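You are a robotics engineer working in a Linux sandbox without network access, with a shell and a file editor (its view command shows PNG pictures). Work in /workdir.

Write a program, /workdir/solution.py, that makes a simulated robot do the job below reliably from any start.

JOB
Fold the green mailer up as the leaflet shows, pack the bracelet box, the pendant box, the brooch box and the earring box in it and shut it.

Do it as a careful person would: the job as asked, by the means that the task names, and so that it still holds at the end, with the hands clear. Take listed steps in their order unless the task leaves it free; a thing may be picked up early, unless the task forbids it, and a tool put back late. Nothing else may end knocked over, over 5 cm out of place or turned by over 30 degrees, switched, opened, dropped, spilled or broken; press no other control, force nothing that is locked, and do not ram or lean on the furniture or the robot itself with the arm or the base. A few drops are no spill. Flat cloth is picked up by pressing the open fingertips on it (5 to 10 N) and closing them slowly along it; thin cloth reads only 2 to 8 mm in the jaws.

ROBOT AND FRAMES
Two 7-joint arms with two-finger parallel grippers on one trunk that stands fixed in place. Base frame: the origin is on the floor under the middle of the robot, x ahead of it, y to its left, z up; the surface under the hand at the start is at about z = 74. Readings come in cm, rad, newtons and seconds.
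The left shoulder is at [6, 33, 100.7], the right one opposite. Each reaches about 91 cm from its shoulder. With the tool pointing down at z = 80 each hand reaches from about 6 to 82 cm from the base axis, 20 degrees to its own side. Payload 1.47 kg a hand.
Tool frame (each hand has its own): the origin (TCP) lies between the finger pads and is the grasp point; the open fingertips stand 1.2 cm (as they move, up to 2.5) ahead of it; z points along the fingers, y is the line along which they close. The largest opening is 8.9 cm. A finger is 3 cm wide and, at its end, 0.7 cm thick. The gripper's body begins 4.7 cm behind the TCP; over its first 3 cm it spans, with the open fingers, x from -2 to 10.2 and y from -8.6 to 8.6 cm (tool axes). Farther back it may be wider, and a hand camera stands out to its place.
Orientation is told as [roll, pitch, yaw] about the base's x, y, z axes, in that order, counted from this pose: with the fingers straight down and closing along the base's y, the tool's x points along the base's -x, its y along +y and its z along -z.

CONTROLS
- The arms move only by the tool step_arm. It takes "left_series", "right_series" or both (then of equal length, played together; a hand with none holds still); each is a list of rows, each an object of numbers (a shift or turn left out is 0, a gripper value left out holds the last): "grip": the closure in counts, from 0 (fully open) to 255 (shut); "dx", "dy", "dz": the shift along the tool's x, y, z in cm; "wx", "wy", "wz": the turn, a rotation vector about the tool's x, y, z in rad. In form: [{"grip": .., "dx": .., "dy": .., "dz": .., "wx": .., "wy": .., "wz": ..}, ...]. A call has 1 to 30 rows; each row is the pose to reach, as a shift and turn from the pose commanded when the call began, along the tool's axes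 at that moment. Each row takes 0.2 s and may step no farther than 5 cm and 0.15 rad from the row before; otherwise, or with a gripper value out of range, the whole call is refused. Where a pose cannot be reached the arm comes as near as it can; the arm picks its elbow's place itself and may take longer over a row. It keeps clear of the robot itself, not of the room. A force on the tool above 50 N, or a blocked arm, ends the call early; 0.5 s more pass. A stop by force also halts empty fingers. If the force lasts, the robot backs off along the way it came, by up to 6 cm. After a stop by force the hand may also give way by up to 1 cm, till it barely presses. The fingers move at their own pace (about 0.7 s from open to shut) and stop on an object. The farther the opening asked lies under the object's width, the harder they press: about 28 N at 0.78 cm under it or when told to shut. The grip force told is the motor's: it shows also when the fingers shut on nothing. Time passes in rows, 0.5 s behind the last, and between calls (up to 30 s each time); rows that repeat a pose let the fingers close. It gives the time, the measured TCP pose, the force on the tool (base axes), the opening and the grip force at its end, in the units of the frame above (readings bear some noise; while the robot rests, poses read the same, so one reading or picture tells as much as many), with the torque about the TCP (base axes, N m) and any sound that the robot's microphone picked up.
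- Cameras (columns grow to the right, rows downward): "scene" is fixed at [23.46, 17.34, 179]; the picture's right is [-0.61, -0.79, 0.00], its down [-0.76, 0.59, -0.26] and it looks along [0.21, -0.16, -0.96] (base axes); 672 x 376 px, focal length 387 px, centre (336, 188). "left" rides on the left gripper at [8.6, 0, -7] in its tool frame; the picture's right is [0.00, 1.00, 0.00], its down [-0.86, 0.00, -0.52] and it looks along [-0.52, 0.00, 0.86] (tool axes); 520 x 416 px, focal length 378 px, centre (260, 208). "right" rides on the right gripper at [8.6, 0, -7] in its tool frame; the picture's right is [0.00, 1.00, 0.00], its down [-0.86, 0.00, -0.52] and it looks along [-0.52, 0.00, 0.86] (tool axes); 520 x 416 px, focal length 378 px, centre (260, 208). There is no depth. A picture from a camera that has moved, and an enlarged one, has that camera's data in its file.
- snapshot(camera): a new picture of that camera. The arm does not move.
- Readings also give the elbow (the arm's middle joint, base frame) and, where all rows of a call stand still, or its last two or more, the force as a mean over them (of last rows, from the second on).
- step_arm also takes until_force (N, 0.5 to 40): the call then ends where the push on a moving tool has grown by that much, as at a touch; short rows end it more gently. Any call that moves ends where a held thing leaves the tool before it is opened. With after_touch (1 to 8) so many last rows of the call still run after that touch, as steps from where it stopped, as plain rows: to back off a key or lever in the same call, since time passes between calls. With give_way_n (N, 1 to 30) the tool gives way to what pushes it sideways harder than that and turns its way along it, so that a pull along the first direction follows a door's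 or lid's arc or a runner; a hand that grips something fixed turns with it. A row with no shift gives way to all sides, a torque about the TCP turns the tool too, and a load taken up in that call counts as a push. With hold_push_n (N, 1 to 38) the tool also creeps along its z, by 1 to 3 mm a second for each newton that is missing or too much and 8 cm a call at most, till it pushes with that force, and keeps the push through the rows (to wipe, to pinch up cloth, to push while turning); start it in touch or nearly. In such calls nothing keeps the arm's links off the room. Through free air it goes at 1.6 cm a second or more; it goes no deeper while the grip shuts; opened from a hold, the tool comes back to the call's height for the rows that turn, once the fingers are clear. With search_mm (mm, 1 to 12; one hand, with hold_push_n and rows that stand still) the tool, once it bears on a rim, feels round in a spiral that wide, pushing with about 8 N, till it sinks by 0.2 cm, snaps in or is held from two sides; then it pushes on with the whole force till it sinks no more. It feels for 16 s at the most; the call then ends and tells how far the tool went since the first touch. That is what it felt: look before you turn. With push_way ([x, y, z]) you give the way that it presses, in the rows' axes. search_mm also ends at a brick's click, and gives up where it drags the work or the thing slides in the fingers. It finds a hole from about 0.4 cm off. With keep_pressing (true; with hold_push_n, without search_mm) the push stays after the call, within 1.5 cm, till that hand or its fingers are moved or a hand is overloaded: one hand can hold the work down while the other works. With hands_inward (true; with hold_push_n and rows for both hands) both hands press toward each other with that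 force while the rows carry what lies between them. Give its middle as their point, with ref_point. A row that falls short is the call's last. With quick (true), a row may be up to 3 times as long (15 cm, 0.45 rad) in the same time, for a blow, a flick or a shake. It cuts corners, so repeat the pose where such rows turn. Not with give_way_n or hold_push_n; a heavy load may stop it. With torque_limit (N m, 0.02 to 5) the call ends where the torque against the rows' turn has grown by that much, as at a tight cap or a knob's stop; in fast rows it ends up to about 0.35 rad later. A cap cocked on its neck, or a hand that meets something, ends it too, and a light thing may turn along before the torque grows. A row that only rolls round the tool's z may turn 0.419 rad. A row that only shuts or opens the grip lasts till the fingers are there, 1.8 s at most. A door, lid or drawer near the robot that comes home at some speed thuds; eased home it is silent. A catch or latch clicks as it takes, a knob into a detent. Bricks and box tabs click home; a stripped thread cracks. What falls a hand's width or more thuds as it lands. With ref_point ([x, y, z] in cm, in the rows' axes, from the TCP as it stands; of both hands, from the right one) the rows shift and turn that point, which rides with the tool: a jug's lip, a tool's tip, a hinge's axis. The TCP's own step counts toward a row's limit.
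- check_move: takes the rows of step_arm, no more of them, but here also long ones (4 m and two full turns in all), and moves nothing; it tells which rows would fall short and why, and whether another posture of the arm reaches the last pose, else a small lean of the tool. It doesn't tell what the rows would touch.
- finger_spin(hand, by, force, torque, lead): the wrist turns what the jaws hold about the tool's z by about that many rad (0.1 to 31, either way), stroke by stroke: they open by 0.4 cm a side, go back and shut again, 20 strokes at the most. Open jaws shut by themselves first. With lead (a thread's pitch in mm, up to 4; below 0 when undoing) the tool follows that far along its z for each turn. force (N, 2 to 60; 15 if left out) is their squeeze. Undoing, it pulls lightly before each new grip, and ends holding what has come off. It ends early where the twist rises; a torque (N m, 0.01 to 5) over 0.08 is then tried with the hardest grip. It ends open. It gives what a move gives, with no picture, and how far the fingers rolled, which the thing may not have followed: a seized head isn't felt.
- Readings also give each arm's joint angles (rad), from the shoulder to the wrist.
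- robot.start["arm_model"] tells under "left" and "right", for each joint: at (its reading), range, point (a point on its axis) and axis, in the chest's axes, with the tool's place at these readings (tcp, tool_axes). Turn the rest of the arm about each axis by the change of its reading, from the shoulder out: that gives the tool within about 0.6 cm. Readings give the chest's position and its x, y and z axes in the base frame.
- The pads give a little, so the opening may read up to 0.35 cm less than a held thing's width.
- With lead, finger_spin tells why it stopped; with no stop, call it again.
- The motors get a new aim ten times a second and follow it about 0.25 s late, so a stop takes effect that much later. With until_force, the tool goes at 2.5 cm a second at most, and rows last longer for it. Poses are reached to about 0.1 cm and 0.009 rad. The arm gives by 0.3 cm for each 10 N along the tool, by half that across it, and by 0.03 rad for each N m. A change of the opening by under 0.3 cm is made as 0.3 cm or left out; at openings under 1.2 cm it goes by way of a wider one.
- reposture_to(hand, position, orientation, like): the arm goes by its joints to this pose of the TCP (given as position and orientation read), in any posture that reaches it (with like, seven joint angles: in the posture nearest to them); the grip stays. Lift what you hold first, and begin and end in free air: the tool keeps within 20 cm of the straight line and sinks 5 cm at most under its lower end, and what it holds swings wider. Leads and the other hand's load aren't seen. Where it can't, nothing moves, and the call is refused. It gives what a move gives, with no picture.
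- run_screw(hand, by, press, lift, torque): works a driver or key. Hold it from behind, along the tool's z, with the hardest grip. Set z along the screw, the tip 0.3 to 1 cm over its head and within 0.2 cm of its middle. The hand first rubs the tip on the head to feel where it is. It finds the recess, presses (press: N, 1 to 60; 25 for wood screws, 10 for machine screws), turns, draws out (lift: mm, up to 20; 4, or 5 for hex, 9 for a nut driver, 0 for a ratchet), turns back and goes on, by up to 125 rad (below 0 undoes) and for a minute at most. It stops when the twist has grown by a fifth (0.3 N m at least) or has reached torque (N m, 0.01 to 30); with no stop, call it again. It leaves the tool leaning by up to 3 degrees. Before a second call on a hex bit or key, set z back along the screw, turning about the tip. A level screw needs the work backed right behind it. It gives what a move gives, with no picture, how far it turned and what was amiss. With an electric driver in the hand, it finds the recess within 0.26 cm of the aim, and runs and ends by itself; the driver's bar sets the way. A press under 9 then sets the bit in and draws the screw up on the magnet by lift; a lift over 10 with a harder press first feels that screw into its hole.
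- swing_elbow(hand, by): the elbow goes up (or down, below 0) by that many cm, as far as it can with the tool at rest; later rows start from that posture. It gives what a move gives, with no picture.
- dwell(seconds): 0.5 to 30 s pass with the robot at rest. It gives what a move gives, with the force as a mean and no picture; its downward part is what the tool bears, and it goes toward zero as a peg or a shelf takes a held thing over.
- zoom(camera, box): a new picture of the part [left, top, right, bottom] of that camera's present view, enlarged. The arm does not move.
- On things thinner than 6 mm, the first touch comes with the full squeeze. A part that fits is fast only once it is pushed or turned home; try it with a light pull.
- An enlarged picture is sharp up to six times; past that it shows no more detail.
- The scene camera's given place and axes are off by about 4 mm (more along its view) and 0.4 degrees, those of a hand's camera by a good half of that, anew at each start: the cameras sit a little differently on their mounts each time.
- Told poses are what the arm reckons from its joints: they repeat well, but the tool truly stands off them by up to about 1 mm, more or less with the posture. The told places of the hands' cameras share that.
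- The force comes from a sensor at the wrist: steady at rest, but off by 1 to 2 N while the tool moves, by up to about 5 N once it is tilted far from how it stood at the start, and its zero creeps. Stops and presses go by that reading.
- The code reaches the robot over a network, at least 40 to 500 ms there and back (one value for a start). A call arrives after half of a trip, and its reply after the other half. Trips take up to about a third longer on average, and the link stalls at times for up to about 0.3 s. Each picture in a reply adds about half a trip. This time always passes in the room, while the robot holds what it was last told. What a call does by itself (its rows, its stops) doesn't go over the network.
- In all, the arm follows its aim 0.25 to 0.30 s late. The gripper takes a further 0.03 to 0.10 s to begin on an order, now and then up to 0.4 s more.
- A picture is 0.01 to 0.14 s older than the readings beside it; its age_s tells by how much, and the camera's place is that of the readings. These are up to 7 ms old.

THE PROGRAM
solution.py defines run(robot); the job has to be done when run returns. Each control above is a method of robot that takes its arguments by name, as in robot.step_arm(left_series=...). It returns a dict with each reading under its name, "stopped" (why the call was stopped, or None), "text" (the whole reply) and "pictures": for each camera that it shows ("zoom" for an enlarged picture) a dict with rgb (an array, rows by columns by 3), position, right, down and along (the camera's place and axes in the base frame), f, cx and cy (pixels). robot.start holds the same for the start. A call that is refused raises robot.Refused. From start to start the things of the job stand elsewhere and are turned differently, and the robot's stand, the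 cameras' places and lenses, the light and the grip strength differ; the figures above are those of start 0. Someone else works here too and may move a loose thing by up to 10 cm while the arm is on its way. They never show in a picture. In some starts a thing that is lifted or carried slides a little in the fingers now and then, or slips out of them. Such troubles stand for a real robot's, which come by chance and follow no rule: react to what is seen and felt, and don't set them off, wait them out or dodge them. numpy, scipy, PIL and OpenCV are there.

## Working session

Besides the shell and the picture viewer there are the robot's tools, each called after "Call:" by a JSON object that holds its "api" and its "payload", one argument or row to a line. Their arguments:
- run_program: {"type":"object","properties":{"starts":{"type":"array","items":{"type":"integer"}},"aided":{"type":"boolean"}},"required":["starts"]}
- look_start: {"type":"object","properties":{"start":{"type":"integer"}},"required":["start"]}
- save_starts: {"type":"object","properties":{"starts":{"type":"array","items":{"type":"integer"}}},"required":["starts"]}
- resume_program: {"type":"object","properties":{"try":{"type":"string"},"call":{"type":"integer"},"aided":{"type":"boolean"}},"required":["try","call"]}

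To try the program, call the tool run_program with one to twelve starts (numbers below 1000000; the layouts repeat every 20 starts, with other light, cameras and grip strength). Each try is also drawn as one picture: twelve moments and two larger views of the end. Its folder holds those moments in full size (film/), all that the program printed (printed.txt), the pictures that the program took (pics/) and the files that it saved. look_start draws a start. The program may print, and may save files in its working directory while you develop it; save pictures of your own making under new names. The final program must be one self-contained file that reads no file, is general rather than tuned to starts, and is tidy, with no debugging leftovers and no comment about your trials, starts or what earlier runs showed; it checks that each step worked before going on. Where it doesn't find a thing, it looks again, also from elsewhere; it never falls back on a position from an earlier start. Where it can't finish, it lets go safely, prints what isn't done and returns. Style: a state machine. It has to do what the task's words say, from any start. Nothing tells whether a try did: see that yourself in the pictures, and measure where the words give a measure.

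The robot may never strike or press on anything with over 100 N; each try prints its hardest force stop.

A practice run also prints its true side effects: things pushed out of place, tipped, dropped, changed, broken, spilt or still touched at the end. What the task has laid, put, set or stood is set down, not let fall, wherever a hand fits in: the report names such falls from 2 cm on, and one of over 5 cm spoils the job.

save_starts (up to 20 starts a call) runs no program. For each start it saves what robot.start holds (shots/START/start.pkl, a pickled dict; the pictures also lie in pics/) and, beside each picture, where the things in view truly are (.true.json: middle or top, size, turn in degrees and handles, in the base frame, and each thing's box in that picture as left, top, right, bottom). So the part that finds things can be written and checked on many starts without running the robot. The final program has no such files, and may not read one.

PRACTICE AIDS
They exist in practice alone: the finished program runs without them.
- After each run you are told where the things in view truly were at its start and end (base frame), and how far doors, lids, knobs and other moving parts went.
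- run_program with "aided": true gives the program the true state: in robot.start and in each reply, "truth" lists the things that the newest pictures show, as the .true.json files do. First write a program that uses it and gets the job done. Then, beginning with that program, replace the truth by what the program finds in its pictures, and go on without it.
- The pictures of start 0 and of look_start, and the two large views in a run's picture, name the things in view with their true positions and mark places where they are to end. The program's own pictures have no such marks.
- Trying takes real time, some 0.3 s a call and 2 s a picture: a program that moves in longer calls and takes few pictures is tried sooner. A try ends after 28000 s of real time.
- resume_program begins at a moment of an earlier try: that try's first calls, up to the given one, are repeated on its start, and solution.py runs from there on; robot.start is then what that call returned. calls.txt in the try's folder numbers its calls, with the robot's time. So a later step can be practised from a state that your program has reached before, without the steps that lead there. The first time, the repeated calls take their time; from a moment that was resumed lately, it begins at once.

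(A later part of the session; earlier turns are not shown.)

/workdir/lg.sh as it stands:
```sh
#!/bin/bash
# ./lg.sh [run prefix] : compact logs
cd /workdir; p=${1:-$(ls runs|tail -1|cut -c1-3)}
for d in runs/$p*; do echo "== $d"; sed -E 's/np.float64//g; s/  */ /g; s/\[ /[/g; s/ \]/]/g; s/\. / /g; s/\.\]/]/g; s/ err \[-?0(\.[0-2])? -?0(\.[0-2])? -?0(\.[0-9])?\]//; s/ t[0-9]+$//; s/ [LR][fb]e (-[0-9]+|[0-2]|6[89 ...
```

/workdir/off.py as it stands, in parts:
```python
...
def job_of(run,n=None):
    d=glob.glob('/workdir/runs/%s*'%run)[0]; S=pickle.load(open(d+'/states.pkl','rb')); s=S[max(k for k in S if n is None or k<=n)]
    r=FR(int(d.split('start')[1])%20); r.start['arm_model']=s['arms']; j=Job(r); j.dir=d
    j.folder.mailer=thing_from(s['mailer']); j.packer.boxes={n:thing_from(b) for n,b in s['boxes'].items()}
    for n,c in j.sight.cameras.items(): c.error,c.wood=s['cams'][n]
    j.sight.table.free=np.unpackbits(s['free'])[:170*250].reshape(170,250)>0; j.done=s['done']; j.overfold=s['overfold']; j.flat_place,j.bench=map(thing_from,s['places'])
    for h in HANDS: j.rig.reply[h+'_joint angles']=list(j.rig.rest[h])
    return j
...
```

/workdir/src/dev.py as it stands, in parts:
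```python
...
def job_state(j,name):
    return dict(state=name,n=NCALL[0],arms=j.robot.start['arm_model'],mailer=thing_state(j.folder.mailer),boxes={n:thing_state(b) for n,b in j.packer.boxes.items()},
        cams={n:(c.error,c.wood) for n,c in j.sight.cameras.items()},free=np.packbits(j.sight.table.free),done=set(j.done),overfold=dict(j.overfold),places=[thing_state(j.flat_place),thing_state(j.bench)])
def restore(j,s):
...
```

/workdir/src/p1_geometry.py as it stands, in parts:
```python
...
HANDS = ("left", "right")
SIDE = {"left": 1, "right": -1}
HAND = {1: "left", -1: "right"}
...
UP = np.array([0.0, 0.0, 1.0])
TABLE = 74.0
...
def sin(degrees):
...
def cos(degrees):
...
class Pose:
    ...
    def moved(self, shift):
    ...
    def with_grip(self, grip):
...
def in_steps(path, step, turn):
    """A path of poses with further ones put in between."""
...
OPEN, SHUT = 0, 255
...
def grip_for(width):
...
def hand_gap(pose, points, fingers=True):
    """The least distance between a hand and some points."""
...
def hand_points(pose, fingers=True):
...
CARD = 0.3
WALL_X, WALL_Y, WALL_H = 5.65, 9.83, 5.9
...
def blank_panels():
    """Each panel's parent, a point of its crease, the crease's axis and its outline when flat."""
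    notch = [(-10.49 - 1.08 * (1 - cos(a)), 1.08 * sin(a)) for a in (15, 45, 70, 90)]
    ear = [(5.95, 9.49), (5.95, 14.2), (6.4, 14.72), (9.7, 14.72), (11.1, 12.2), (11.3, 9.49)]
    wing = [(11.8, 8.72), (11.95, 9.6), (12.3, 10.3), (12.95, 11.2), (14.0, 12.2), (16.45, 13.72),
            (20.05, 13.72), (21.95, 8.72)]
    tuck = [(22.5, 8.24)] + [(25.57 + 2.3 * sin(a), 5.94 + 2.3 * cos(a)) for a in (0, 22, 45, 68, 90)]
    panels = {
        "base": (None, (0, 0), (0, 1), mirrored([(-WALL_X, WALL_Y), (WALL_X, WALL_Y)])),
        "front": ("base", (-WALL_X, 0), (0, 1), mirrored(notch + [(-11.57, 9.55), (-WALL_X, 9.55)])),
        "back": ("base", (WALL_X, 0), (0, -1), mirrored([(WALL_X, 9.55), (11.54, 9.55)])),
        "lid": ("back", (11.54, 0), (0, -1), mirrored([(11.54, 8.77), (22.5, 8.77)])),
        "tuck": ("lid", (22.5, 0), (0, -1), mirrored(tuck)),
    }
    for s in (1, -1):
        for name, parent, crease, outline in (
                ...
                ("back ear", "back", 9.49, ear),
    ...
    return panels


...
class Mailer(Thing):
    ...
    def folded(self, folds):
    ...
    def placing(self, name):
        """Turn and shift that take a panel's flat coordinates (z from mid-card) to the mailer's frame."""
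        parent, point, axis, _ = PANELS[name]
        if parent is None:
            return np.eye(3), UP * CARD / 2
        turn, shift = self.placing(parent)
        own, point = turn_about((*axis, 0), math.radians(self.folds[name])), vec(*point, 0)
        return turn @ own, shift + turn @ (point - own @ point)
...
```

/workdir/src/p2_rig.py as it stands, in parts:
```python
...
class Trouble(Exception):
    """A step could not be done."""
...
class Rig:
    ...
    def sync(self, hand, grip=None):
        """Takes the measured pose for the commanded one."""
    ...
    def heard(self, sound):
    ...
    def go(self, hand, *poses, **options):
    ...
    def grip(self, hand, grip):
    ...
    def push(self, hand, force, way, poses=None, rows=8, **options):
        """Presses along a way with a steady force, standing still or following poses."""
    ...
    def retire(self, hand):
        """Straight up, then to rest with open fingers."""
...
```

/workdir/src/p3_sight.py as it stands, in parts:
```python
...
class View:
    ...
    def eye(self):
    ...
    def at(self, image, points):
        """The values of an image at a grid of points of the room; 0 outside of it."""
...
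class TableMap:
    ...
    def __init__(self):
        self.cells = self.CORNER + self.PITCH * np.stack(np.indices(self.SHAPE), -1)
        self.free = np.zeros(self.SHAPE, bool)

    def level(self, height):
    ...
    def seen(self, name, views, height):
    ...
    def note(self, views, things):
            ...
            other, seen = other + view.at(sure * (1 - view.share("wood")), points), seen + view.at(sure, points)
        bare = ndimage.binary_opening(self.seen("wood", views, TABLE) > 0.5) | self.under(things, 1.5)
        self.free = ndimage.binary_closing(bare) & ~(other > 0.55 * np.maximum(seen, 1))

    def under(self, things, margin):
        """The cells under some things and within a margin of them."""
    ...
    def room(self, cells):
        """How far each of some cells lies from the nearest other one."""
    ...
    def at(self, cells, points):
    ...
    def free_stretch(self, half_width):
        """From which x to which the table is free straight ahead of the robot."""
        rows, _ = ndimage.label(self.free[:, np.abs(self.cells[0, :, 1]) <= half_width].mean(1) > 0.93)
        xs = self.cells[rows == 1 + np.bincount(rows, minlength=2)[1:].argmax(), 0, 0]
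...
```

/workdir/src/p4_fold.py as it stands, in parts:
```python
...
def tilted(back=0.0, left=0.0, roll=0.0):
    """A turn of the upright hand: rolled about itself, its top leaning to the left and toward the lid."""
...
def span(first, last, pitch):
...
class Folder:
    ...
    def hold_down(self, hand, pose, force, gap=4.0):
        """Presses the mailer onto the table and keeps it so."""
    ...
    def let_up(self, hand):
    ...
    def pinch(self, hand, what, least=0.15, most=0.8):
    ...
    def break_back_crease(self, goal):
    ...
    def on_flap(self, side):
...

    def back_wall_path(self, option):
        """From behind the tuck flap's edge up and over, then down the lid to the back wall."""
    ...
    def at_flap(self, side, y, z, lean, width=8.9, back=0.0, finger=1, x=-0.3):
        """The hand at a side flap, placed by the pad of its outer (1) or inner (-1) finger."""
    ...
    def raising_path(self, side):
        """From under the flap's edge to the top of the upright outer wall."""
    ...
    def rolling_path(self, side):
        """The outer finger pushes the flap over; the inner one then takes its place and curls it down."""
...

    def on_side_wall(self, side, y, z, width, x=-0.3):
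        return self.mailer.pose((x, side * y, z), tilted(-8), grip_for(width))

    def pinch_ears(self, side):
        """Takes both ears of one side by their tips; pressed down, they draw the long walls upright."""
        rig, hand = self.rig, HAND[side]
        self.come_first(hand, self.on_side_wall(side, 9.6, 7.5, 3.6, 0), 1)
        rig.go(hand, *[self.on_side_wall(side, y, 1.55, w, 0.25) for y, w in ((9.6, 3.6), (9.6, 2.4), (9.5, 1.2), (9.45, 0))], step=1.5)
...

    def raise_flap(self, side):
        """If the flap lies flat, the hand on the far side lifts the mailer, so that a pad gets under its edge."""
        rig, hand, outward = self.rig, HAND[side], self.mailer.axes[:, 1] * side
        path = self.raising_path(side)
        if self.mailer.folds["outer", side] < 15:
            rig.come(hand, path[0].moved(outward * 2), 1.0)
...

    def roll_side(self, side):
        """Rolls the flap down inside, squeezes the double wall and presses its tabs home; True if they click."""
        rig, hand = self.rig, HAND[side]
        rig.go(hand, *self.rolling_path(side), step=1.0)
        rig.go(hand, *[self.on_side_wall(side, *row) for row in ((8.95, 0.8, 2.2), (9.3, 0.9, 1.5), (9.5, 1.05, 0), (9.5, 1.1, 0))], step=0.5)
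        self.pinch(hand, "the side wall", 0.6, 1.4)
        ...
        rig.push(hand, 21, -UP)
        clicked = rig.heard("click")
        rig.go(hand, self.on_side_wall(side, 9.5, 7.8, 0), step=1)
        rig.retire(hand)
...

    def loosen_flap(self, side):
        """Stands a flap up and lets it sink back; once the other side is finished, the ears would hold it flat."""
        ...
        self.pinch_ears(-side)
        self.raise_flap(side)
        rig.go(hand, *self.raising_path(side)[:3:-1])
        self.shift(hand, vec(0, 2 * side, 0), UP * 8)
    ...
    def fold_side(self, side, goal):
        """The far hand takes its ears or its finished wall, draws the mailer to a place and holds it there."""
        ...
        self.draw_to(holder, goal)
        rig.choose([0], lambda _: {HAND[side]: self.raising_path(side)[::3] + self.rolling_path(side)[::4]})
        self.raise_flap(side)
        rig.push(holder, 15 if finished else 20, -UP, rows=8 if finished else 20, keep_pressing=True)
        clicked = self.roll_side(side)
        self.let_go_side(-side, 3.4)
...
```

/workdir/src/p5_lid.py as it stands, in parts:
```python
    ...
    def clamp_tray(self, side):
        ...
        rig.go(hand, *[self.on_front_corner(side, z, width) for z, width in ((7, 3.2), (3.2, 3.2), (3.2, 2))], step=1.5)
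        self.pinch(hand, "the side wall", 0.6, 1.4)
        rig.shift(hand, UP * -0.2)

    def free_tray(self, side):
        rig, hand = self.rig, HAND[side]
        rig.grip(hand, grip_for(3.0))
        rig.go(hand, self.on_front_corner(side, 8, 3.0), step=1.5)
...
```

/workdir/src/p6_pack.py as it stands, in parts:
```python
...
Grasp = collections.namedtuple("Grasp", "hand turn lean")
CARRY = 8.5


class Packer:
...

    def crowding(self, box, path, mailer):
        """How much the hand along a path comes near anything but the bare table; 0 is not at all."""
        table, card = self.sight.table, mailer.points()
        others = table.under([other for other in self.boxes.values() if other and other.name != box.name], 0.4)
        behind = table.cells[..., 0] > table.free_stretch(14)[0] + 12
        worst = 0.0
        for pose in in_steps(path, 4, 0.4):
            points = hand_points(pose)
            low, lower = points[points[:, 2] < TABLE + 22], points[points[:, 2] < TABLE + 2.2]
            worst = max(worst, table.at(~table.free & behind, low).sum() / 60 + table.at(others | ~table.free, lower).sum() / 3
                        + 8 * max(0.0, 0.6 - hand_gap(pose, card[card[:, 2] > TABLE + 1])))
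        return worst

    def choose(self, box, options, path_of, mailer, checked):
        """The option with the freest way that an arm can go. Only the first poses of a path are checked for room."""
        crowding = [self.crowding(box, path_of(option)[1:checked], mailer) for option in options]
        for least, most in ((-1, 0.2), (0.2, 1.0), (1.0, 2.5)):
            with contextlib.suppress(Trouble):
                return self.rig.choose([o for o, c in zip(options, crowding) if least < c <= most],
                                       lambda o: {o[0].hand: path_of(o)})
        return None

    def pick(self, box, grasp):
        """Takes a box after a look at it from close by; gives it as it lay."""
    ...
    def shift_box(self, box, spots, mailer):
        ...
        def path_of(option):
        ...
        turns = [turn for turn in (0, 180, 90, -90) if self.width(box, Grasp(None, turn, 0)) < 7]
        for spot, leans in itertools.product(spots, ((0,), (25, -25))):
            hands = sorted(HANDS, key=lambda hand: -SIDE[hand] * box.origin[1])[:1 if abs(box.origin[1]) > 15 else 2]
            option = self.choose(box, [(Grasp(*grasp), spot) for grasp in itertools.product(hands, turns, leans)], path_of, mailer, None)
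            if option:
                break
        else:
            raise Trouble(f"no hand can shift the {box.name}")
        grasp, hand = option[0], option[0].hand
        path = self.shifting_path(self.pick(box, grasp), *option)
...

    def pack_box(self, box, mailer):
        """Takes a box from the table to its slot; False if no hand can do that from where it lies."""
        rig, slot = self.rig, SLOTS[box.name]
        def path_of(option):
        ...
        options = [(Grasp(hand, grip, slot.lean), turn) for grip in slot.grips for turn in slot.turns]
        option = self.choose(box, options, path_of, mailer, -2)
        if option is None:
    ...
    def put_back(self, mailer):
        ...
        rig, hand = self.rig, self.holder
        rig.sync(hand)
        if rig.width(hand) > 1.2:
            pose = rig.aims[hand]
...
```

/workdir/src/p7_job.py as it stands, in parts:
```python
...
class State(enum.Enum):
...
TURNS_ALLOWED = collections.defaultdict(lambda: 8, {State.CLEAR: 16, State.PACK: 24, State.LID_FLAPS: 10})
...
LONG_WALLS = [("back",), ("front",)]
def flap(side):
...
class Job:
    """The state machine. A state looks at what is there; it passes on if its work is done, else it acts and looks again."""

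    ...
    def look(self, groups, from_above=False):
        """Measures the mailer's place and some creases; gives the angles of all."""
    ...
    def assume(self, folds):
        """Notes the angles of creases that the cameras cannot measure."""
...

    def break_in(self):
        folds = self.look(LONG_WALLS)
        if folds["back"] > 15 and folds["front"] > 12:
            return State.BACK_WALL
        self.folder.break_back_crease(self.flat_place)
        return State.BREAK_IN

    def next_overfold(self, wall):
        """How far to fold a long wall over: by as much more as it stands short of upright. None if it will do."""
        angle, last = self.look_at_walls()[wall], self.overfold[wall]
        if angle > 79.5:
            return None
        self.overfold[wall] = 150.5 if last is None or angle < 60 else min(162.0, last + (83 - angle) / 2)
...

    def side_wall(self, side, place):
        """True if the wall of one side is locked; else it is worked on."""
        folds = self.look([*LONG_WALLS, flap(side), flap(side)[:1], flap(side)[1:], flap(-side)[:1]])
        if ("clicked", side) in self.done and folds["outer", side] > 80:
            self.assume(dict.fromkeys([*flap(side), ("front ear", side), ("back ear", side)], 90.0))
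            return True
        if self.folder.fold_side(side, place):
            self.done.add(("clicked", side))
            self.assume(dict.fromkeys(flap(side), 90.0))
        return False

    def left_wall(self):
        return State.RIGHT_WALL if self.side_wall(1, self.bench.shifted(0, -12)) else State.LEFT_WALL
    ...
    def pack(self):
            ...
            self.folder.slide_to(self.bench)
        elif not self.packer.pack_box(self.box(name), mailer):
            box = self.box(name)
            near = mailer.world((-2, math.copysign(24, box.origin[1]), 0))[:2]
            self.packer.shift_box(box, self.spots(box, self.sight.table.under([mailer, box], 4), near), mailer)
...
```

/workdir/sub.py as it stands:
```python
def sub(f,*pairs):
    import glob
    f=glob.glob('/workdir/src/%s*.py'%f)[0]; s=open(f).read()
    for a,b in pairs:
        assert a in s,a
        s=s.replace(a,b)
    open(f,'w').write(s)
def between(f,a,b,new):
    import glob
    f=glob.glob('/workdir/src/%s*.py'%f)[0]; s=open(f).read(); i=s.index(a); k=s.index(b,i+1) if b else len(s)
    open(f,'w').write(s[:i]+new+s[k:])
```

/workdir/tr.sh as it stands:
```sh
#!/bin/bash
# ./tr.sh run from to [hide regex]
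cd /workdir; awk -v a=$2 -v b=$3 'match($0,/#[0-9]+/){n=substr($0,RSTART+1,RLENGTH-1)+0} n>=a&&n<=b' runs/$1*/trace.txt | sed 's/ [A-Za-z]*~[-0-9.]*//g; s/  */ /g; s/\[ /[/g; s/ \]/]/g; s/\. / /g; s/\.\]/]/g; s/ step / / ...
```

View /workdir/v/a.png

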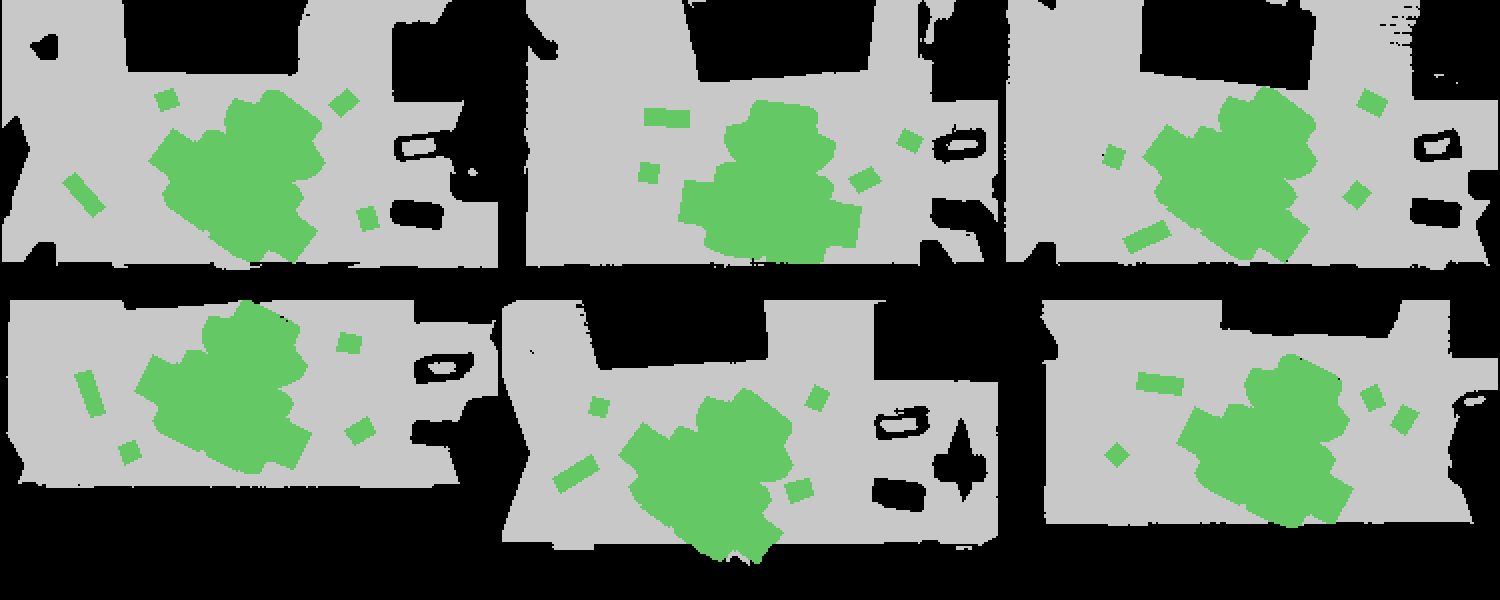

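```bash
cd /workdir; cat > ed.py <<'E'
exec(open('sub.py').read())
sub('p1',('"base": (None, (0, 0), (0, 1),','"base": (None, (WALL_X, 0), (0, 1),'),
('''        if parent is None:
            return np.eye(3), UP * CARD / 2
        turn, shift = self.placing(parent)
''','''        turn, shift = self.placing(parent) if parent else (np.eye(3), UP * CARD / 2)
'''))
sub('p3',('''        self.free = np.zeros(self.SHAPE, bool)
''','''        self.bare = self.free = np.zeros(self.SHAPE, bool)
'''),('''        bare = ndimage.binary_opening(self.seen("wood", views, TABLE) > 0.5) | self.under(things, 1.5)
        self.free = ndimage.binary_closing(bare) & ~(other > 0.55 * np.maximum(seen, 1))
''','''        wood = ndimage.binary_opening(self.seen("wood", views, TABLE) > 0.5)
        self.bare = ndimage.binary_closing(wood | self.under(things, 1.5))
        self.free = self.bare & ~ndimage.binary_opening(other > 0.55 * np.maximum(seen, 1), np.ones((1, 2)))

    def tall(self):
        """The cells that may hold something tall: wide patches that are not bare, away from the front edge."""
        wide = self.room(self.room(~self.bare) < 5) <= 5
        return wide & (self.cells[..., 0] > self.free_stretch(14)[0] + 12)
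'''),("ndimage.label(self.free[:,","ndimage.label(self.bare[:,"))
between('p6','    def crowding(self, box, path, mailer):','    def pick(','''    def crowding(self, box, path, mailer):
        """How much the hand along a path comes near anything but the bare table; 0 is not at all."""
        table, card = self.sight.table, mailer.points()
        others = table.under([other for other in self.boxes.values() if other and other.name != box.name], 0.4)
        fields = (others, 2.2, 3), (table.room(table.free) <= 0.5, 4.0, 3), (table.tall(), 22, 60)
        worst = 0.0
        for pose in in_steps(path, 4, 0.4):
            points = hand_points(pose)
            worst = max(worst, sum(table.at(cells, points[points[:, 2] < TABLE + height]).sum() / many for cells, height, many in fields)
                        + 8 * max(0.0, 0.6 - hand_gap(pose, card[card[:, 2] > TABLE + 1])))
        return worst

    def choose(self, box, options, path_of, mailer, checked, crowded):
        """The option whose way an arm can go and is crowded within some bounds; only its first poses are checked for that."""
        options = [o for o in options if crowded[0] < self.crowding(box, path_of(o)[1:checked], mailer) <= crowded[1]]
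        with contextlib.suppress(Trouble):
            return self.rig.choose(options, lambda o: {o[0].hand: path_of(o)})
        return None

''')
between('p6','        for spot, leans in itertools.product(spots','        else:\n            raise Trouble(f"no hand can shift','''        hands = sorted(HANDS, key=lambda hand: -SIDE[hand] * box.origin[1])[:1 if abs(box.origin[1]) > 15 else 2]
        for crowded, leans, spot in itertools.product(CROWDING, ((0,), (25, -25)), spots):
            options = [(Grasp(*grasp), spot) for grasp in itertools.product(hands, turns, leans)]
            option = self.choose(box, options, path_of, mailer, None, crowded)
            if option:
                break
''')
sub('p6',("CARRY = 8.5\n","CARRY = 8.5\nCROWDING = (-1, 0.3), (0.3, 1.0), (1.0, 3.0)\n"),
('''    def pack_box(self, box, mailer):
        """Takes a box from the table to its slot; False if no hand can do that from where it lies."""''',
'''    def pack_box(self, box, mailer, crowded):
        """Takes a box from the table to its slot; False if no hand can do that from where it lies."""'''),
("option = self.choose(box, options, path_of, mailer, -2)","option = self.choose(box, options, path_of, mailer, -2, (-1, crowded))"))
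sub('p7',('''        elif not self.packer.pack_box(self.box(name), mailer):
            box = self.box(name)
''','''        elif not self.packer.pack_box(self.box(name), mailer, 0.3 + 0.7 * self.turns[name]):
            box = self.box(name)
            self.turns[name] += 1
'''))
between('p7','    def break_in(self):','    def next_overfold','''    def break_in(self):
        folds = self.look([("front",), ("back",), ("base", "back"), ("front",)])
        if folds["base"] > 10:
            self.folder.rock_onto_base()
            return State.BREAK_IN
        self.assume({"base": 0.0})
        if folds["back"] > 15 and folds["front"] > 12:
            return State.BACK_WALL
        self.folder.break_back_crease(self.flat_place)
        return State.BREAK_IN

''')
between('p7','    def side_wall(self, side, place):','    def left_wall','''    def side_wall(self, side, place):
        """True if the wall of one side is locked: it stands, and has clicked or has been pressed twice."""
        folds = self.look([*LONG_WALLS, flap(side), flap(side)[:1], flap(side)[1:], flap(-side)[:1]])
        if self.turns["locking", side] >= 2 and folds["outer", side] > 80:
            self.assume(dict.fromkeys([*flap(side), ("front ear", side), ("back ear", side)], 90.0))
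            return True
        self.turns["locking", side] += 2 if self.folder.fold_side(side, place) else 1
        self.assume(dict.fromkeys(flap(side), 90.0))
        return False

''')
sub('p4',('''    def back_wall_path(self, option):''','''    def rock_onto_base(self):
        """Tips a mailer that has come to rest on its lid back onto its base."""
        side = self.rig.choose((-1, 1), lambda s: {HAND[s]: [self.on_flap(s)]})
        self.hold_down(HAND[side], self.on_flap(side), 10, 7)
        self.mailer = self.mailer.folded({"base": 0.0})
        self.let_up(HAND[side])

    def back_wall_path(self, option):'''),
('''    def on_side_wall(self''','''    def side_paths(self, side):
        """The raising and the rolling path; both are shorter for a flap that was rolled and has sprung out again."""
        folds = self.mailer.folds
        if folds["top", side] + folds["inner", side] < 60:
            return self.raising_path(side), self.rolling_path(side)
        if folds["outer", side] < 25:
            raise Trouble("the rolled flap lies too low to be taken up")
        start = min(folds["outer", side] - 14, 60)
        arc = [(start, 6.0), (start, 6.0)] + [(a, 5.0) for a in span(start, 88, 9)]
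        return ([self.at_flap(side, WALL_Y + r * cos(a), 0.15 + r * sin(a), 25, 8.9, -a / 11) for a, r in arc],
                self.rolling_path(side)[11:])

    def on_side_wall(self'''),
('''    def raise_flap(self, side):''','''    def raise_flap(self, side, path):'''),
('''        path = self.raising_path(side)
        if self.mailer''','''        if self.mailer'''),
('''    def roll_side(self, side):''','''    def roll_side(self, side, path):'''),
("rig.go(hand, *self.rolling_path(side), step=1.0)","rig.go(hand, *path, step=1.0)"),
('''        self.pinch(hand, "the side wall", 0.6, 1.4)
        rig.grip(hand, grip_for(3))
''','''        self.pinch(hand, "the side wall", 0.6, 1.4)
        rig.push(hand, 18, -UP, rows=6)
        clicked = rig.heard("click")
        self.shift(hand, UP * 0.0)
        rig.grip(hand, grip_for(3))
'''),
('''        clicked = rig.heard("click")
        rig.go(hand, self.on_side_wall(side, 9.5, 7.8''','''        clicked |= rig.heard("click")
        rig.go(hand, self.on_side_wall(side, 9.5, 7.8'''),
('''        self.raise_flap(side)
        rig.go(hand, *self.raising''','''        self.raise_flap(side, self.raising_path(side))
        rig.go(hand, *self.raising'''),
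('''        rig.choose([0], lambda _: {HAND[side]: self.raising_path(side)[::3] + self.rolling_path(side)[::4]})
        self.raise_flap(side)
''','''        raising, rolling = self.side_paths(side)
        rig.choose([0], lambda _: {HAND[side]: raising[::3] + rolling[::4]})
        self.raise_flap(side, raising)
'''),("self.roll_side(side)","self.roll_side(side, rolling)"))
sub('p4',("        self.shift(hand, UP * 0.0)\n","        rig.sync(hand)\n"))
sub('dev',("free=np.packbits(j.sight.table.free),","free=np.packbits(j.sight.table.free),bare=np.packbits(j.sight.table.bare),turns={k:v for k,v in j.turns.items() if not isinstance(k,State)},"),
("j.done=s['done'];","j.sight.table.bare=np.unpackbits(s.get('bare',s['free']))[:170*250].reshape(170,250)>0; j.turns.update(s.get('turns',{})); j.done=s['done'];"))
E
python3 ed.py; sed -i "s/j.done=s\['done'\];/j.sight.table.bare=np.unpackbits(s.get('bare',s['free']))[:170*250].reshape(170,250)>0; j.done=s['done'];/" off.py; ./mk.sh resume=066_start4:263 stop=pack
```

```text
(no output)
```

Call:
{"api": "resume_program", "payload": {
  "try": "runs/066_start4",
  "call": 263,
  "aided": true
}}

```text
start 4: the program ran to its end; ended at 1099 s after 232 calls; force stops 0; side effects: none; picture: runs/067_start4/film.png
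truly, at the start (base frame, cm): green mailer middle [31.3, -7.6, 74.1], turned -98.0 degrees; bracelet box middle [55.4, 17.9, 74.8], turned -92.0 degrees; green mailer inside top [31.7, -7.6, 74.3], turned -98.0 degrees; pendant box middle [39.9, -31.6, 74.8], turned -60.0 degrees; brooch box middle [49.7, -42.8, 74.8], turned -119.0 degrees; earring box middle [41.6, 22.4, 74.8], turned 85.0 degrees; green mailer left lid wing middle [49.8, 0.8, 74.1], turned to 0.0 degrees (shut 90.0, open 0.0); green mailer left back ear middle [41.3, 3.1, 74.1], turned to 0.0 degrees (shut 90.0, open 0.0); green mailer left inner wall middle [34.0, 11.6, 74.1], turned to 0.0 degrees (shut 90.0, open 0.0); green mailer right lid wing middle [46.7, -20.7, 74.1], turned to 0.0 degrees (shut 90.0, open 0.0); green mailer left wall top middle [33.5, 8.4, 74.1], turned to 0.0 degrees (shut 90.0, open 0.0); green mailer left outer wall middle [33.1, 5.1, 74.1], turned to -0.0 degrees (shut 90.0, open 0.0); green mailer right back ear middle [38.0, -20.6, 74.1], turned to 0.0 degrees (shut 90.0, open 0.0); green mailer tuck flap middle [56.2, -11.1, 74.1], turned to -0.0 degrees (shut 90.0, open 0.0); green mailer lid middle [48.2, -9.9, 74.1], turned to -0.0 degrees (shut 90.0, open 0.0); green mailer back wall middle [39.8, -8.8, 74.1], turned to -0.0 degrees (shut 90.0, open 0.0)
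truly, at the end (base frame, cm): green mailer middle [44.1, -12.1, 74.1], turned -89.0 degrees; bracelet box middle [64.6, 21.2, 74.8], turned -92.0 degrees; green mailer inside top [44.5, -12.1, 74.3], turned -89.0 degrees; pendant box middle [40.0, -33.6, 74.8], turned -62.0 degrees; brooch box middle [49.7, -42.8, 74.8], turned -119.0 degrees; earring box middle [41.5, 32.1, 74.8], turned 85.0 degrees; green mailer right lid wing middle [51.0, -22.9, 85.6], turned to 0.1 degrees (shut 90.0, open 0.0); green mailer tuck flap middle [51.6, -12.0, 93.5], turned to 1.0 degrees (shut 90.0, open 0.0); green mailer right inner wall middle [44.4, -30.6, 78.0], turned to 1.1 degrees (shut 90.0, open 0.0); green mailer lid middle [50.8, -12.0, 85.5], turned to -1.2 degrees (shut 90.0, open 0.0); green mailer right wall top middle [44.3, -27.7, 76.6], turned to 1.1 degrees (shut 90.0, open 0.0); green mailer right front ear middle [40.7, -22.3, 77.2], turned to 76.4 degrees (shut 90.0, open 0.0); green mailer right back ear middle [47.8, -22.3, 77.2], turned to 73.4 degrees (shut 90.0, open 0.0); green mailer right outer wall middle [44.3, -24.7, 75.3], turned to 23.3 degrees (shut 90.0, open 0.0); green mailer front wall middle [38.2, -12.2, 77.1], turned to 84.2 degrees (shut 90.0, open 0.0); green mailer back wall middle [50.0, -12.1, 77.1], turned to 85.2 degrees (shut 90.0, open 0.0)
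truly, parts that move: green mailer left lid wing turns from 90 (shut) to 0 (open) degrees: 0 at the start, -3.7 to 0.3 on the way, -1.4 at the end; green mailer left back ear turns from 90 (shut) to 0 (open) degrees: 0 at the start, -36.9 to 143.3 on the way, 86 at the end; green mailer left inner wall turns from 90 (shut) to 0 (open) degrees: 0 at the start, 0 to 118.9 on the way, 85.6 at the end; green mailer right lid wing turns from 90 (shut) to 0 (open) degrees: 0 at the start, 0 to 0.1 on the way, 0.1 at the end; green mailer left wall top turns from 90 (shut) to 0 (open) degrees: 0 at the start, 0 to 97.7 on the way, 71.1 at the end; green mailer left outer wall turns from 90 (shut) to 0 (open) degrees: -0 at the start, -0 to 90.4 on the way, 89.3 at the end; green mailer right back ear turns from 90 (shut) to 0 (open) degrees: 0 at the start, -36.9 to 144.5 on the way, 73.4 at the end; green mailer tuck flap turns from 90 (shut) to 0 (open) degrees: -0 at the start, -0 to 2.3 on the way, 1 at the end
Not done: roll the left wall down; roll the right wall down; pack the boxes; fold the tuck flap and the wings; shut the lid.
```

```bash
cd /workdir; ./lg.sh; ./tr.sh 067 263 340 'fr|ba|[LR][fb]e' | grep -v 'MOVED\|repo\|truth' | sed 's/|[^]]*\] -*[0-9]*//' | cut -c1-120 | grep -B4 -A4 'hold_=18'
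```

```text
== runs/067_start4

LEFT_WALL #263 [44 -12.2 -0.2] ba 86(86) fr 84(83) Lo 49 Lt 58 Li 63 Ro 25(30)
LEFT_WALL #292 [44.1 -12.3 -0.1] ba 85(86) fr 85(84) Lo 53 Lt 58 Li 69 Ro 22(26)
LEFT_WALL #321 [44.2 -12.1 0.2] ba 85(85) fr 85(84) Lo 53 Lt 54 Li 61 Ro 21(26)
LEFT_WALL #350 [44.2 -12.2 0.1] ba 85(85) fr 84(83) Lo 53 Lt 59 Li 59 Ro 20(25)
LEFT_WALL #379 [44.2 -12.3 0.1] ba 85(86) fr 85(84) Lo 53 Lt 54 Li 61 Ro 20(25)
LEFT_WALL #408 [44.2 -12.2 0.1] ba 84(85) fr 85(84) Lo 52 Lt 54 Li 69 Ro 19(24)
LEFT_WALL #437 [44.1 -12.2 0.3] ba 84(85) fr 85(84) Lo 53 Lt 59 Li 60 Ro 19(24)
LEFT_WALL #466 [44.1 -12.3 0.4] ba 85(86) fr 85(84) Lo 53 Lt 56 Li 65 Ro 19(23)
END #495 t1099 real 944 cpu 20 fr=84.2 ba=85.2 Lfe~89.5 Lbe~86.0 Lo~89.3 Lt~71.1 Li~85.6 Rfe=76.4 Rbe=73.4 Ro=23.3
 #278 r 20 [0.43 -9.45 0.92] F [-6.3 -2.8 19.3] w0.31 hold_=20  Lw=-3.7 Lo=87.0 Lt=51.1 Li=60.2 Ro=30.3
 #279 l 10 [-0.36 8.66 0.98] F [-0.8 0.1 0.1] w2.73  Lo=90.0 Lt=68.4 Li=97.9 Ro=30.3
 #280 l 4 [-0.38 9.49 0.98] F [0.1 -2.5 -0.4] w0.94  Lo=90.0 Lt=69.1 Li=110.9 Ro=30.3
 #281 l 1 [-0.33 9.53 0.98] F [-0.1 -0.6 -0.1] w0.94  Lo=90.0 Lt=69.1 Li=110.9 Ro=30.3
 #282 l 6 [-0.3 9.52 0.82] F [-6.7 7.4 17.2] w0.94 hold_=18  Lo=90.0 Lt=69.3 Li=110.8 Ro=30.3
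 #283 l 1 [-0.32 9.51 0.84] F [-0.6 0.5 -0.1] w2.73  Lo=89.5 Lt=69.2 Li=101.3 Ro=30.3
 #284 l 7 [-0.31 9.35 6.57] F [-1 1.4 5.4] w0.00  li=-1.7 Lo=89.2 Lt=70.1 Li=95.9 Ro=30.3
 #285 l 8 [-0.31 9.32 6.51] F [-6.4 7.4 20.8] w0.00 hold_=21  li=-1.7 Lo=89.1 Lt=73.9 Li=88.8 Ro=30.3
 #286 l 2 [-0.51 9.9 7.27] F [-0.4 0.6 -0.3] w0.00  li=-1.7 Lo=89.1 Lt=73.5 Li=87.8 Ro=30.3
--
 #307 r 20 [0.46 -9.28 0.77] F [-6.7 -1.1 19.3] w0.31 hold_=20  Lw=-3.6 Lo=89.1 Lt=50.9 Li=64.5 Ro=26.6
 #308 l 10 [-0.46 8.56 0.9] F [-0.2 0.3 0.3] w2.69  Lo=90.4 Lt=63.6 Li=100.2 Ro=26.6
 #309 l 4 [-0.44 9.43 0.93] F [0 -0.1 -1.8] w0.94  Lo=90.2 Lt=65.6 Li=114.3 Ro=26.6
 #310 l 1 [-0.4 9.47 0.96] F [0.7 0.1 -1.8] w0.94  Lo=90.2 Lt=65.6 Li=114.3 Ro=26.6
 #311 l 6 [-0.39 9.5 0.77] F [-6.3 8 15.9] w0.94 hold_=18  Lo=90.2 Lt=66.2 Li=113.7 Ro=26.6
 #312 l 1 [-0.27 9.37 0.3] F [-0.9 2.6 5.5] w2.81  Lo=90.0 Lt=66.8 Li=110.2 Ro=26.6
 #313 l 7 [-0.28 9.33 6.62] F [-0.6 0.9 5.1] w0.00  li=-1.7 Lo=89.3 Lt=68.5 Li=98.0 Ro=26.6
 #314 l 8 [-0.26 9.28 6.49] F [-6 6.9 22] w0.00 hold_=21  li=-1.7 Lo=89.1 Lt=73.9 Li=89.3 Ro=26.6
 #315 l 3 [-0.53 9.87 7.23] F [0 0.9 -0.3] w0.00  li=-1.7 Lo=89.0 Lt=73.3 Li=88.3 Ro=26.6
--
 #336 r 20 [0.47 -9.36 0.84] F [-6.6 -2.8 19.9] w0.31 hold_=20  Lw=-3.6 Lo=87.7 Lt=49.9 Li=65.6 Ro=26.2
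 #337 l 10 [-0.2 8.66 0.96] F [-0.7 0.1 -0.4] w2.77  Lo=90.3 Lt=60.6 Li=102.3 Ro=26.2
 #338 l 4 [-0.21 9.48 0.98] F [0.7 -2.3 -1.3] w0.94  Lo=90.3 Lt=65.0 Li=114.9 Ro=26.2
 #339 l 1 [-0.19 9.51 0.99] F [0.7 -1.7 -1.1] w0.94  Lo=90.2 Lt=65.0 Li=114.9 Ro=26.2
 #340 l 6 [-0.16 9.53 0.81] F [-6.1 5.5 17.8] w0.94 hold_=18  Lo=90.2 Lt=65.6 Li=114.3 Ro=26.2
```

```bash
cd /workdir
cat > ed.py <<'E'
exec(open('sub.py').read())
between('p4','''        rig.go(hand, *[self.on_side_wall(side, *row) for row in ((8.95''','    def loosen_flap','''        rig.go(hand, self.on_side_wall(side, 8.95, 1.0, 2.2), self.on_ridge(side, 9.2, 2.4, 1.7), step=0.8, turn=0.09)
        rig.push(hand, 14, -UP, rows=10)
        clicked = rig.heard("click")
        rig.push(hand, 14, -UP, [rig.aims[hand].moved(self.mailer.axes[:, 1] * side * 0.3).with_grip(SHUT)] * 5)
        clicked |= rig.heard("click")
        self.pinch(hand, "the side wall", 0.6, 1.4)
        rig.push(hand, 30, -UP, rows=6)
        clicked |= rig.heard("click")
        rig.go(hand, rig.aims[hand].with_grip(grip_for(1.6)))
        clicked |= rig.heard("click")
        rig.push(hand, 24, -UP, rows=6)
        clicked |= rig.heard("click")
        rig.grip(hand, grip_for(3))
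        self.shift(hand, UP * 7)
        rig.retire(hand)
        return clicked

''')
sub('p4',('''    def on_side_wall(self, side, y, z, width, x=-0.3):
        return self.mailer.pose((x, side * y, z), tilted(-8), grip_for(width))
''','''    def on_side_wall(self, side, y, z, width, x=-0.3):
        return self.mailer.pose((x, side * y, z), tilted(-8), grip_for(width))

    def on_ridge(self, side, y, z, width):
        """Leaning so far that the gripper's body bears on the wall's ridge while the fingers hold its foot."""
        return self.mailer.pose((2.5, side * y, z), tilted(-37), grip_for(width))
'''))
sub('p7',('"""The state machine.','"""The state machine.'))
E
python3 ed.py; cat > x_once.py <<'E'
TURNS_ALLOWED[State.LEFT_WALL]=2; TURNS_ALLOWED[State.RIGHT_WALL]=2
E
./mk.sh resume=066_start4:263 stop=pack add=x_once.py
```

```text
(no output)
```

Call:
{"api": "resume_program", "payload": {
  "try": "runs/066_start4",
  "call": 263,
  "aided": true
}}

```text
start 4: the program ran to its end; ended at 710 s after 62 calls; force stops 0; side effects: none; picture: runs/068_start4/film.png
truly, at the start (base frame, cm): green mailer middle [31.3, -7.6, 74.1], turned -98.0 degrees; bracelet box middle [55.4, 17.9, 74.8], turned -92.0 degrees; green mailer inside top [31.7, -7.6, 74.3], turned -98.0 degrees; pendant box middle [39.9, -31.6, 74.8], turned -60.0 degrees; brooch box middle [49.7, -42.8, 74.8], turned -119.0 degrees; earring box middle [41.6, 22.4, 74.8], turned 85.0 degrees; green mailer left lid wing middle [49.8, 0.8, 74.1], turned to 0.0 degrees (shut 90.0, open 0.0); green mailer left back ear middle [41.3, 3.1, 74.1], turned to 0.0 degrees (shut 90.0, open 0.0); green mailer left inner wall middle [34.0, 11.6, 74.1], turned to 0.0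 degrees (shut 90.0, open 0.0); green mailer right lid wing middle [46.7, -20.7, 74.1], turned to 0.0 degrees (shut 90.0, open 0.0); green mailer left wall top middle [33.5, 8.4, 74.1], turned to 0.0 degrees (shut 90.0, open 0.0); green mailer left outer wall middle [33.1, 5.1, 74.1], turned to -0.0 degrees (shut 90.0, open 0.0); green mailer right back ear middle [38.0, -20.6, 74.1], turned to 0.0 degrees (shut 90.0, open 0.0); green mailer tuck flap middle [56.2, -11.1, 74.1], turned to -0.0 degrees (shut 90.0, open 0.0); green mailer lid middle [48.2, -9.9, 74.1], turned to -0.0 degrees (shut 90.0, open 0.0); green mailer back wall middle [39.8, -8.8, 74.1], turned to -0.0 degrees (shut 90.0, open 0.0)
truly, at the end (base frame, cm): green mailer middle [44.6, -12.2, 74.1], turned -92.0 degrees; bracelet box middle [64.6, 21.2, 74.8], turned -92.0 degrees; green mailer inside top [45.0, -12.2, 74.3], turned -92.0 degrees; pendant box middle [39.9, -32.9, 74.8], turned -60.0 degrees; brooch box middle [49.7, -42.8, 74.8], turned -119.0 degrees; earring box middle [41.5, 32.1, 74.8], turned 85.0 degrees; green mailer right lid wing middle [50.9, -23.3, 85.6], turned to 0.1 degrees (shut 90.0, open 0.0); green mailer tuck flap middle [52.1, -12.5, 93.5], turned to 1.0 degrees (shut 90.0, open 0.0); green mailer right inner wall middle [43.9, -30.6, 78.1], turned to 1.1 degrees (shut 90.0, open 0.0); green mailer lid middle [51.3, -12.4, 85.5], turned to -1.1 degrees (shut 90.0, open 0.0); green mailer right wall top middle [44.0, -27.7, 76.7], turned to 1.2 degrees (shut 90.0, open 0.0); green mailer right front ear middle [40.7, -22.1, 77.2], turned to 76.4 degrees (shut 90.0, open 0.0); green mailer right back ear middle [47.7, -22.5, 77.2], turned to 73.4 degrees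 (shut 90.0, open 0.0); green mailer right outer wall middle [44.2, -24.7, 75.4], turned to 24.1 degrees (shut 90.0, open 0.0); green mailer front wall middle [38.7, -12.0, 77.1], turned to 84.3 degrees (shut 90.0, open 0.0); green mailer back wall middle [50.5, -12.4, 77.1], turned to 85.4 degrees (shut 90.0, open 0.0)
truly, parts that move: green mailer left lid wing turns from 90 (shut) to 0 (open) degrees: 0 at the start, -3.7 to 0 on the way, -1.4 at the end; green mailer left back ear turns from 90 (shut) to 0 (open) degrees: 0 at the start, 0 to 89.9 on the way, 86 at the end; green mailer left inner wall turns from 90 (shut) to 0 (open) degrees: 0 at the start, 0 to 113.1 on the way, 87.4 at the end; green mailer right lid wing turns from 90 (shut) to 0 (open) degrees: 0 at the start, 0 to 0.1 on the way, 0.1 at the end; green mailer left wall top turns from 90 (shut) to 0 (open) degrees: 0 at the start, 0 to 69.7 on the way, 69.4 at the end; green mailer left outer wall turns from 90 (shut) to 0 (open) degrees: -0 at the start, -0 to 90.4 on the way, 89.4 at the end; green mailer right back ear turns from 90 (shut) to 0 (open) degrees: 0 at the start, 0 to 91.7 on the way, 73.4 at the end; green mailer tuck flap turns from 90 (shut) to 0 (open) degrees: -0 at the start, -0 to 1.1 on the way, 1 at the end
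Not done: roll the left wall down; roll the right wall down; pack the boxes; fold the tuck flap and the wings; shut the lid.
```

```bash
cd /workdir; ./lg.sh; ./tr.sh 068 263 340 'fr|ba|[LR][fb]e' | grep -v 'MOVED\|repo\|truth' | sed 's/|[^]]*\] -*[0-9]*//' | cut -c1-120 | grep -B3 -A7 'hold_=14'
```

```text
== runs/068_start4

LEFT_WALL #263 [44 -12.3 -0.2] ba 86(86) fr 84(83) Lo 49 Lt 53 Li 55 Ro 25(30)
LEFT_WALL #294 [44.6 -12.2 -2.2] ba 84(85) fr 85(84) Lo 52 Lt 56 Li 61 Ro 21(26)
END #325 t710 real 254 cpu 7 fr=84.3 ba=85.4 Lfe~89.5 Lbe~86.0 Lo~89.4 Lt~69.4 Li~87.4 Rfe=76.4 Rbe=73.4 Ro=24.1
 #278 r 20 [0.46 -9.4 0.86] F [-7.2 -2.1 19.9] w0.31 hold_=20  Lw=-3.7 Lo=87.5 Lt=51.2 Li=60.2 Ro=30.3
 #279 l 10 [-0.33 8.67 0.99] F [-0.9 -0.3 -0.1] w2.73  Lo=90.3 Lt=65.2 Li=99.3 Ro=30.4
 #280 l 7 [2.52 9.22 2.49] F [-1.8 1.1 0.2] w1.52  Lo=90.2 Lt=66.8 Li=106.6 Ro=30.4
 #281 l 10 [2.53 9.18 2.3] F [-3.6 5.8 14] w1.56 hold_=14  Lo=90.1 Lt=67.9 Li=105.0 Ro=30.4
 #282 l 5 [2.52 9.39 2.27] F [-2.2 3.7 12.5] w1.05 hold_=14  Lo=90.0 Lt=68.2 Li=111.8 Ro=30.4
 #283 l 1 [2.52 9.39 2.27] F [-2.2 4.4 14.1] w1.05  Lo=90.0 Lt=68.3 Li=111.7 Ro=30.4
 #284 l 6 [2.51 9.38 2.23] F [-7.2 9.8 30.5] w1.05 hold_=30  Lo=90.0 Lt=68.8 Li=111.2 Ro=30.4
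 #285 l 1 [2.49 9.37 2.16] F [-7 9.5 27.1] w1.40  Lo=89.9 Lt=69.4 Li=109.3 Ro=30.4
 #286 l 6 [2.52 9.4 2.19] F [-5.7 8.2 23.9] w1.40 hold_=24  Lo=89.9 Lt=69.6 Li=109.1 Ro=30.4
 #287 l 1 [2.48 9.46 2.3] F [-0.6 0.1 -0.3] w2.73  Lo=89.4 Lt=69.7 Li=99.3 Ro=30.4
 #288 l 4 [2.31 9.38 7.99] F [-0.2 0.9 -0.5] w2.69  li=-1.7 Lo=89.2 Lt=69.7 Li=96.4 Ro=30.4
 #289 l 6 [1.58 9.37 26.06] F [-0.4 0.8 -0.6] w8.89  Ro=30.4
--
 #309 r 20 [0.36 -9.42 0.84] F [-7.2 -3.1 21.7] w0.31 hold_=20  Lw=-3.7 Lo=86.5 Lt=50.5 Li=65.0 Ro=25.9
 #310 l 10 [-0.28 8.7 0.93] F [0.4 -0.2 0] w2.73  Lo=90.4 Lt=62.9 Li=101.6 Ro=26.0
 #311 l 7 [2.43 9.27 2.43] F [-2.5 2.2 -1] w1.33  Lo=90.3 Lt=65.5 Li=109.8 Ro=26.0
 #312 l 10 [2.54 9.23 2.2] F [-4.9 7.2 15.5] w1.36 hold_=14  Lo=90.2 Lt=66.4 Li=108.4 Ro=26.0
 #313 l 5 [2.55 9.42 2.18] F [-5.3 5.1 15.6] w1.09 hold_=14  Lo=90.1 Lt=66.8 Li=113.1 Ro=26.0
 #314 l 1 [2.55 9.42 2.18] F [-5.4 5.6 15.7] w1.09  Lo=90.1 Lt=67.1 Li=112.8 Ro=26.0
 #315 l 6 [2.55 9.4 2.15] F [-9.1 10.1 27.4] w1.05 hold_=30  Lo=90.1 Lt=67.8 Li=112.2 Ro=26.0
 #316 l 1 [2.4 9.45 2.19] F [-2.6 1.3 0.4] w1.40  Lo=89.9 Lt=68.3 Li=108.5 Ro=26.0
 #317 l 6 [2.43 9.38 2.08] F [-9.2 9.7 24.3] w1.40 hold_=24  Lo=89.9 Lt=69.2 Li=106.8 Ro=26.0
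 #318 l 1 [2.39 9.42 2.16] F [0.5 1.3 1.7] w2.69  Lo=89.6 Lt=69.3 Li=99.4 Ro=26.0
 #319 l 4 [2.33 9.28 7.95] F [-0.8 1 -0.6] w2.69  li=-1.7 Lo=89.4 Lt=69.4 Li=96.9 Ro=26.0
 #320 l 6 [1.46 9.34 26.06] F [-0.2 0.9 -0.2] w8.89  Ro=26.0
```

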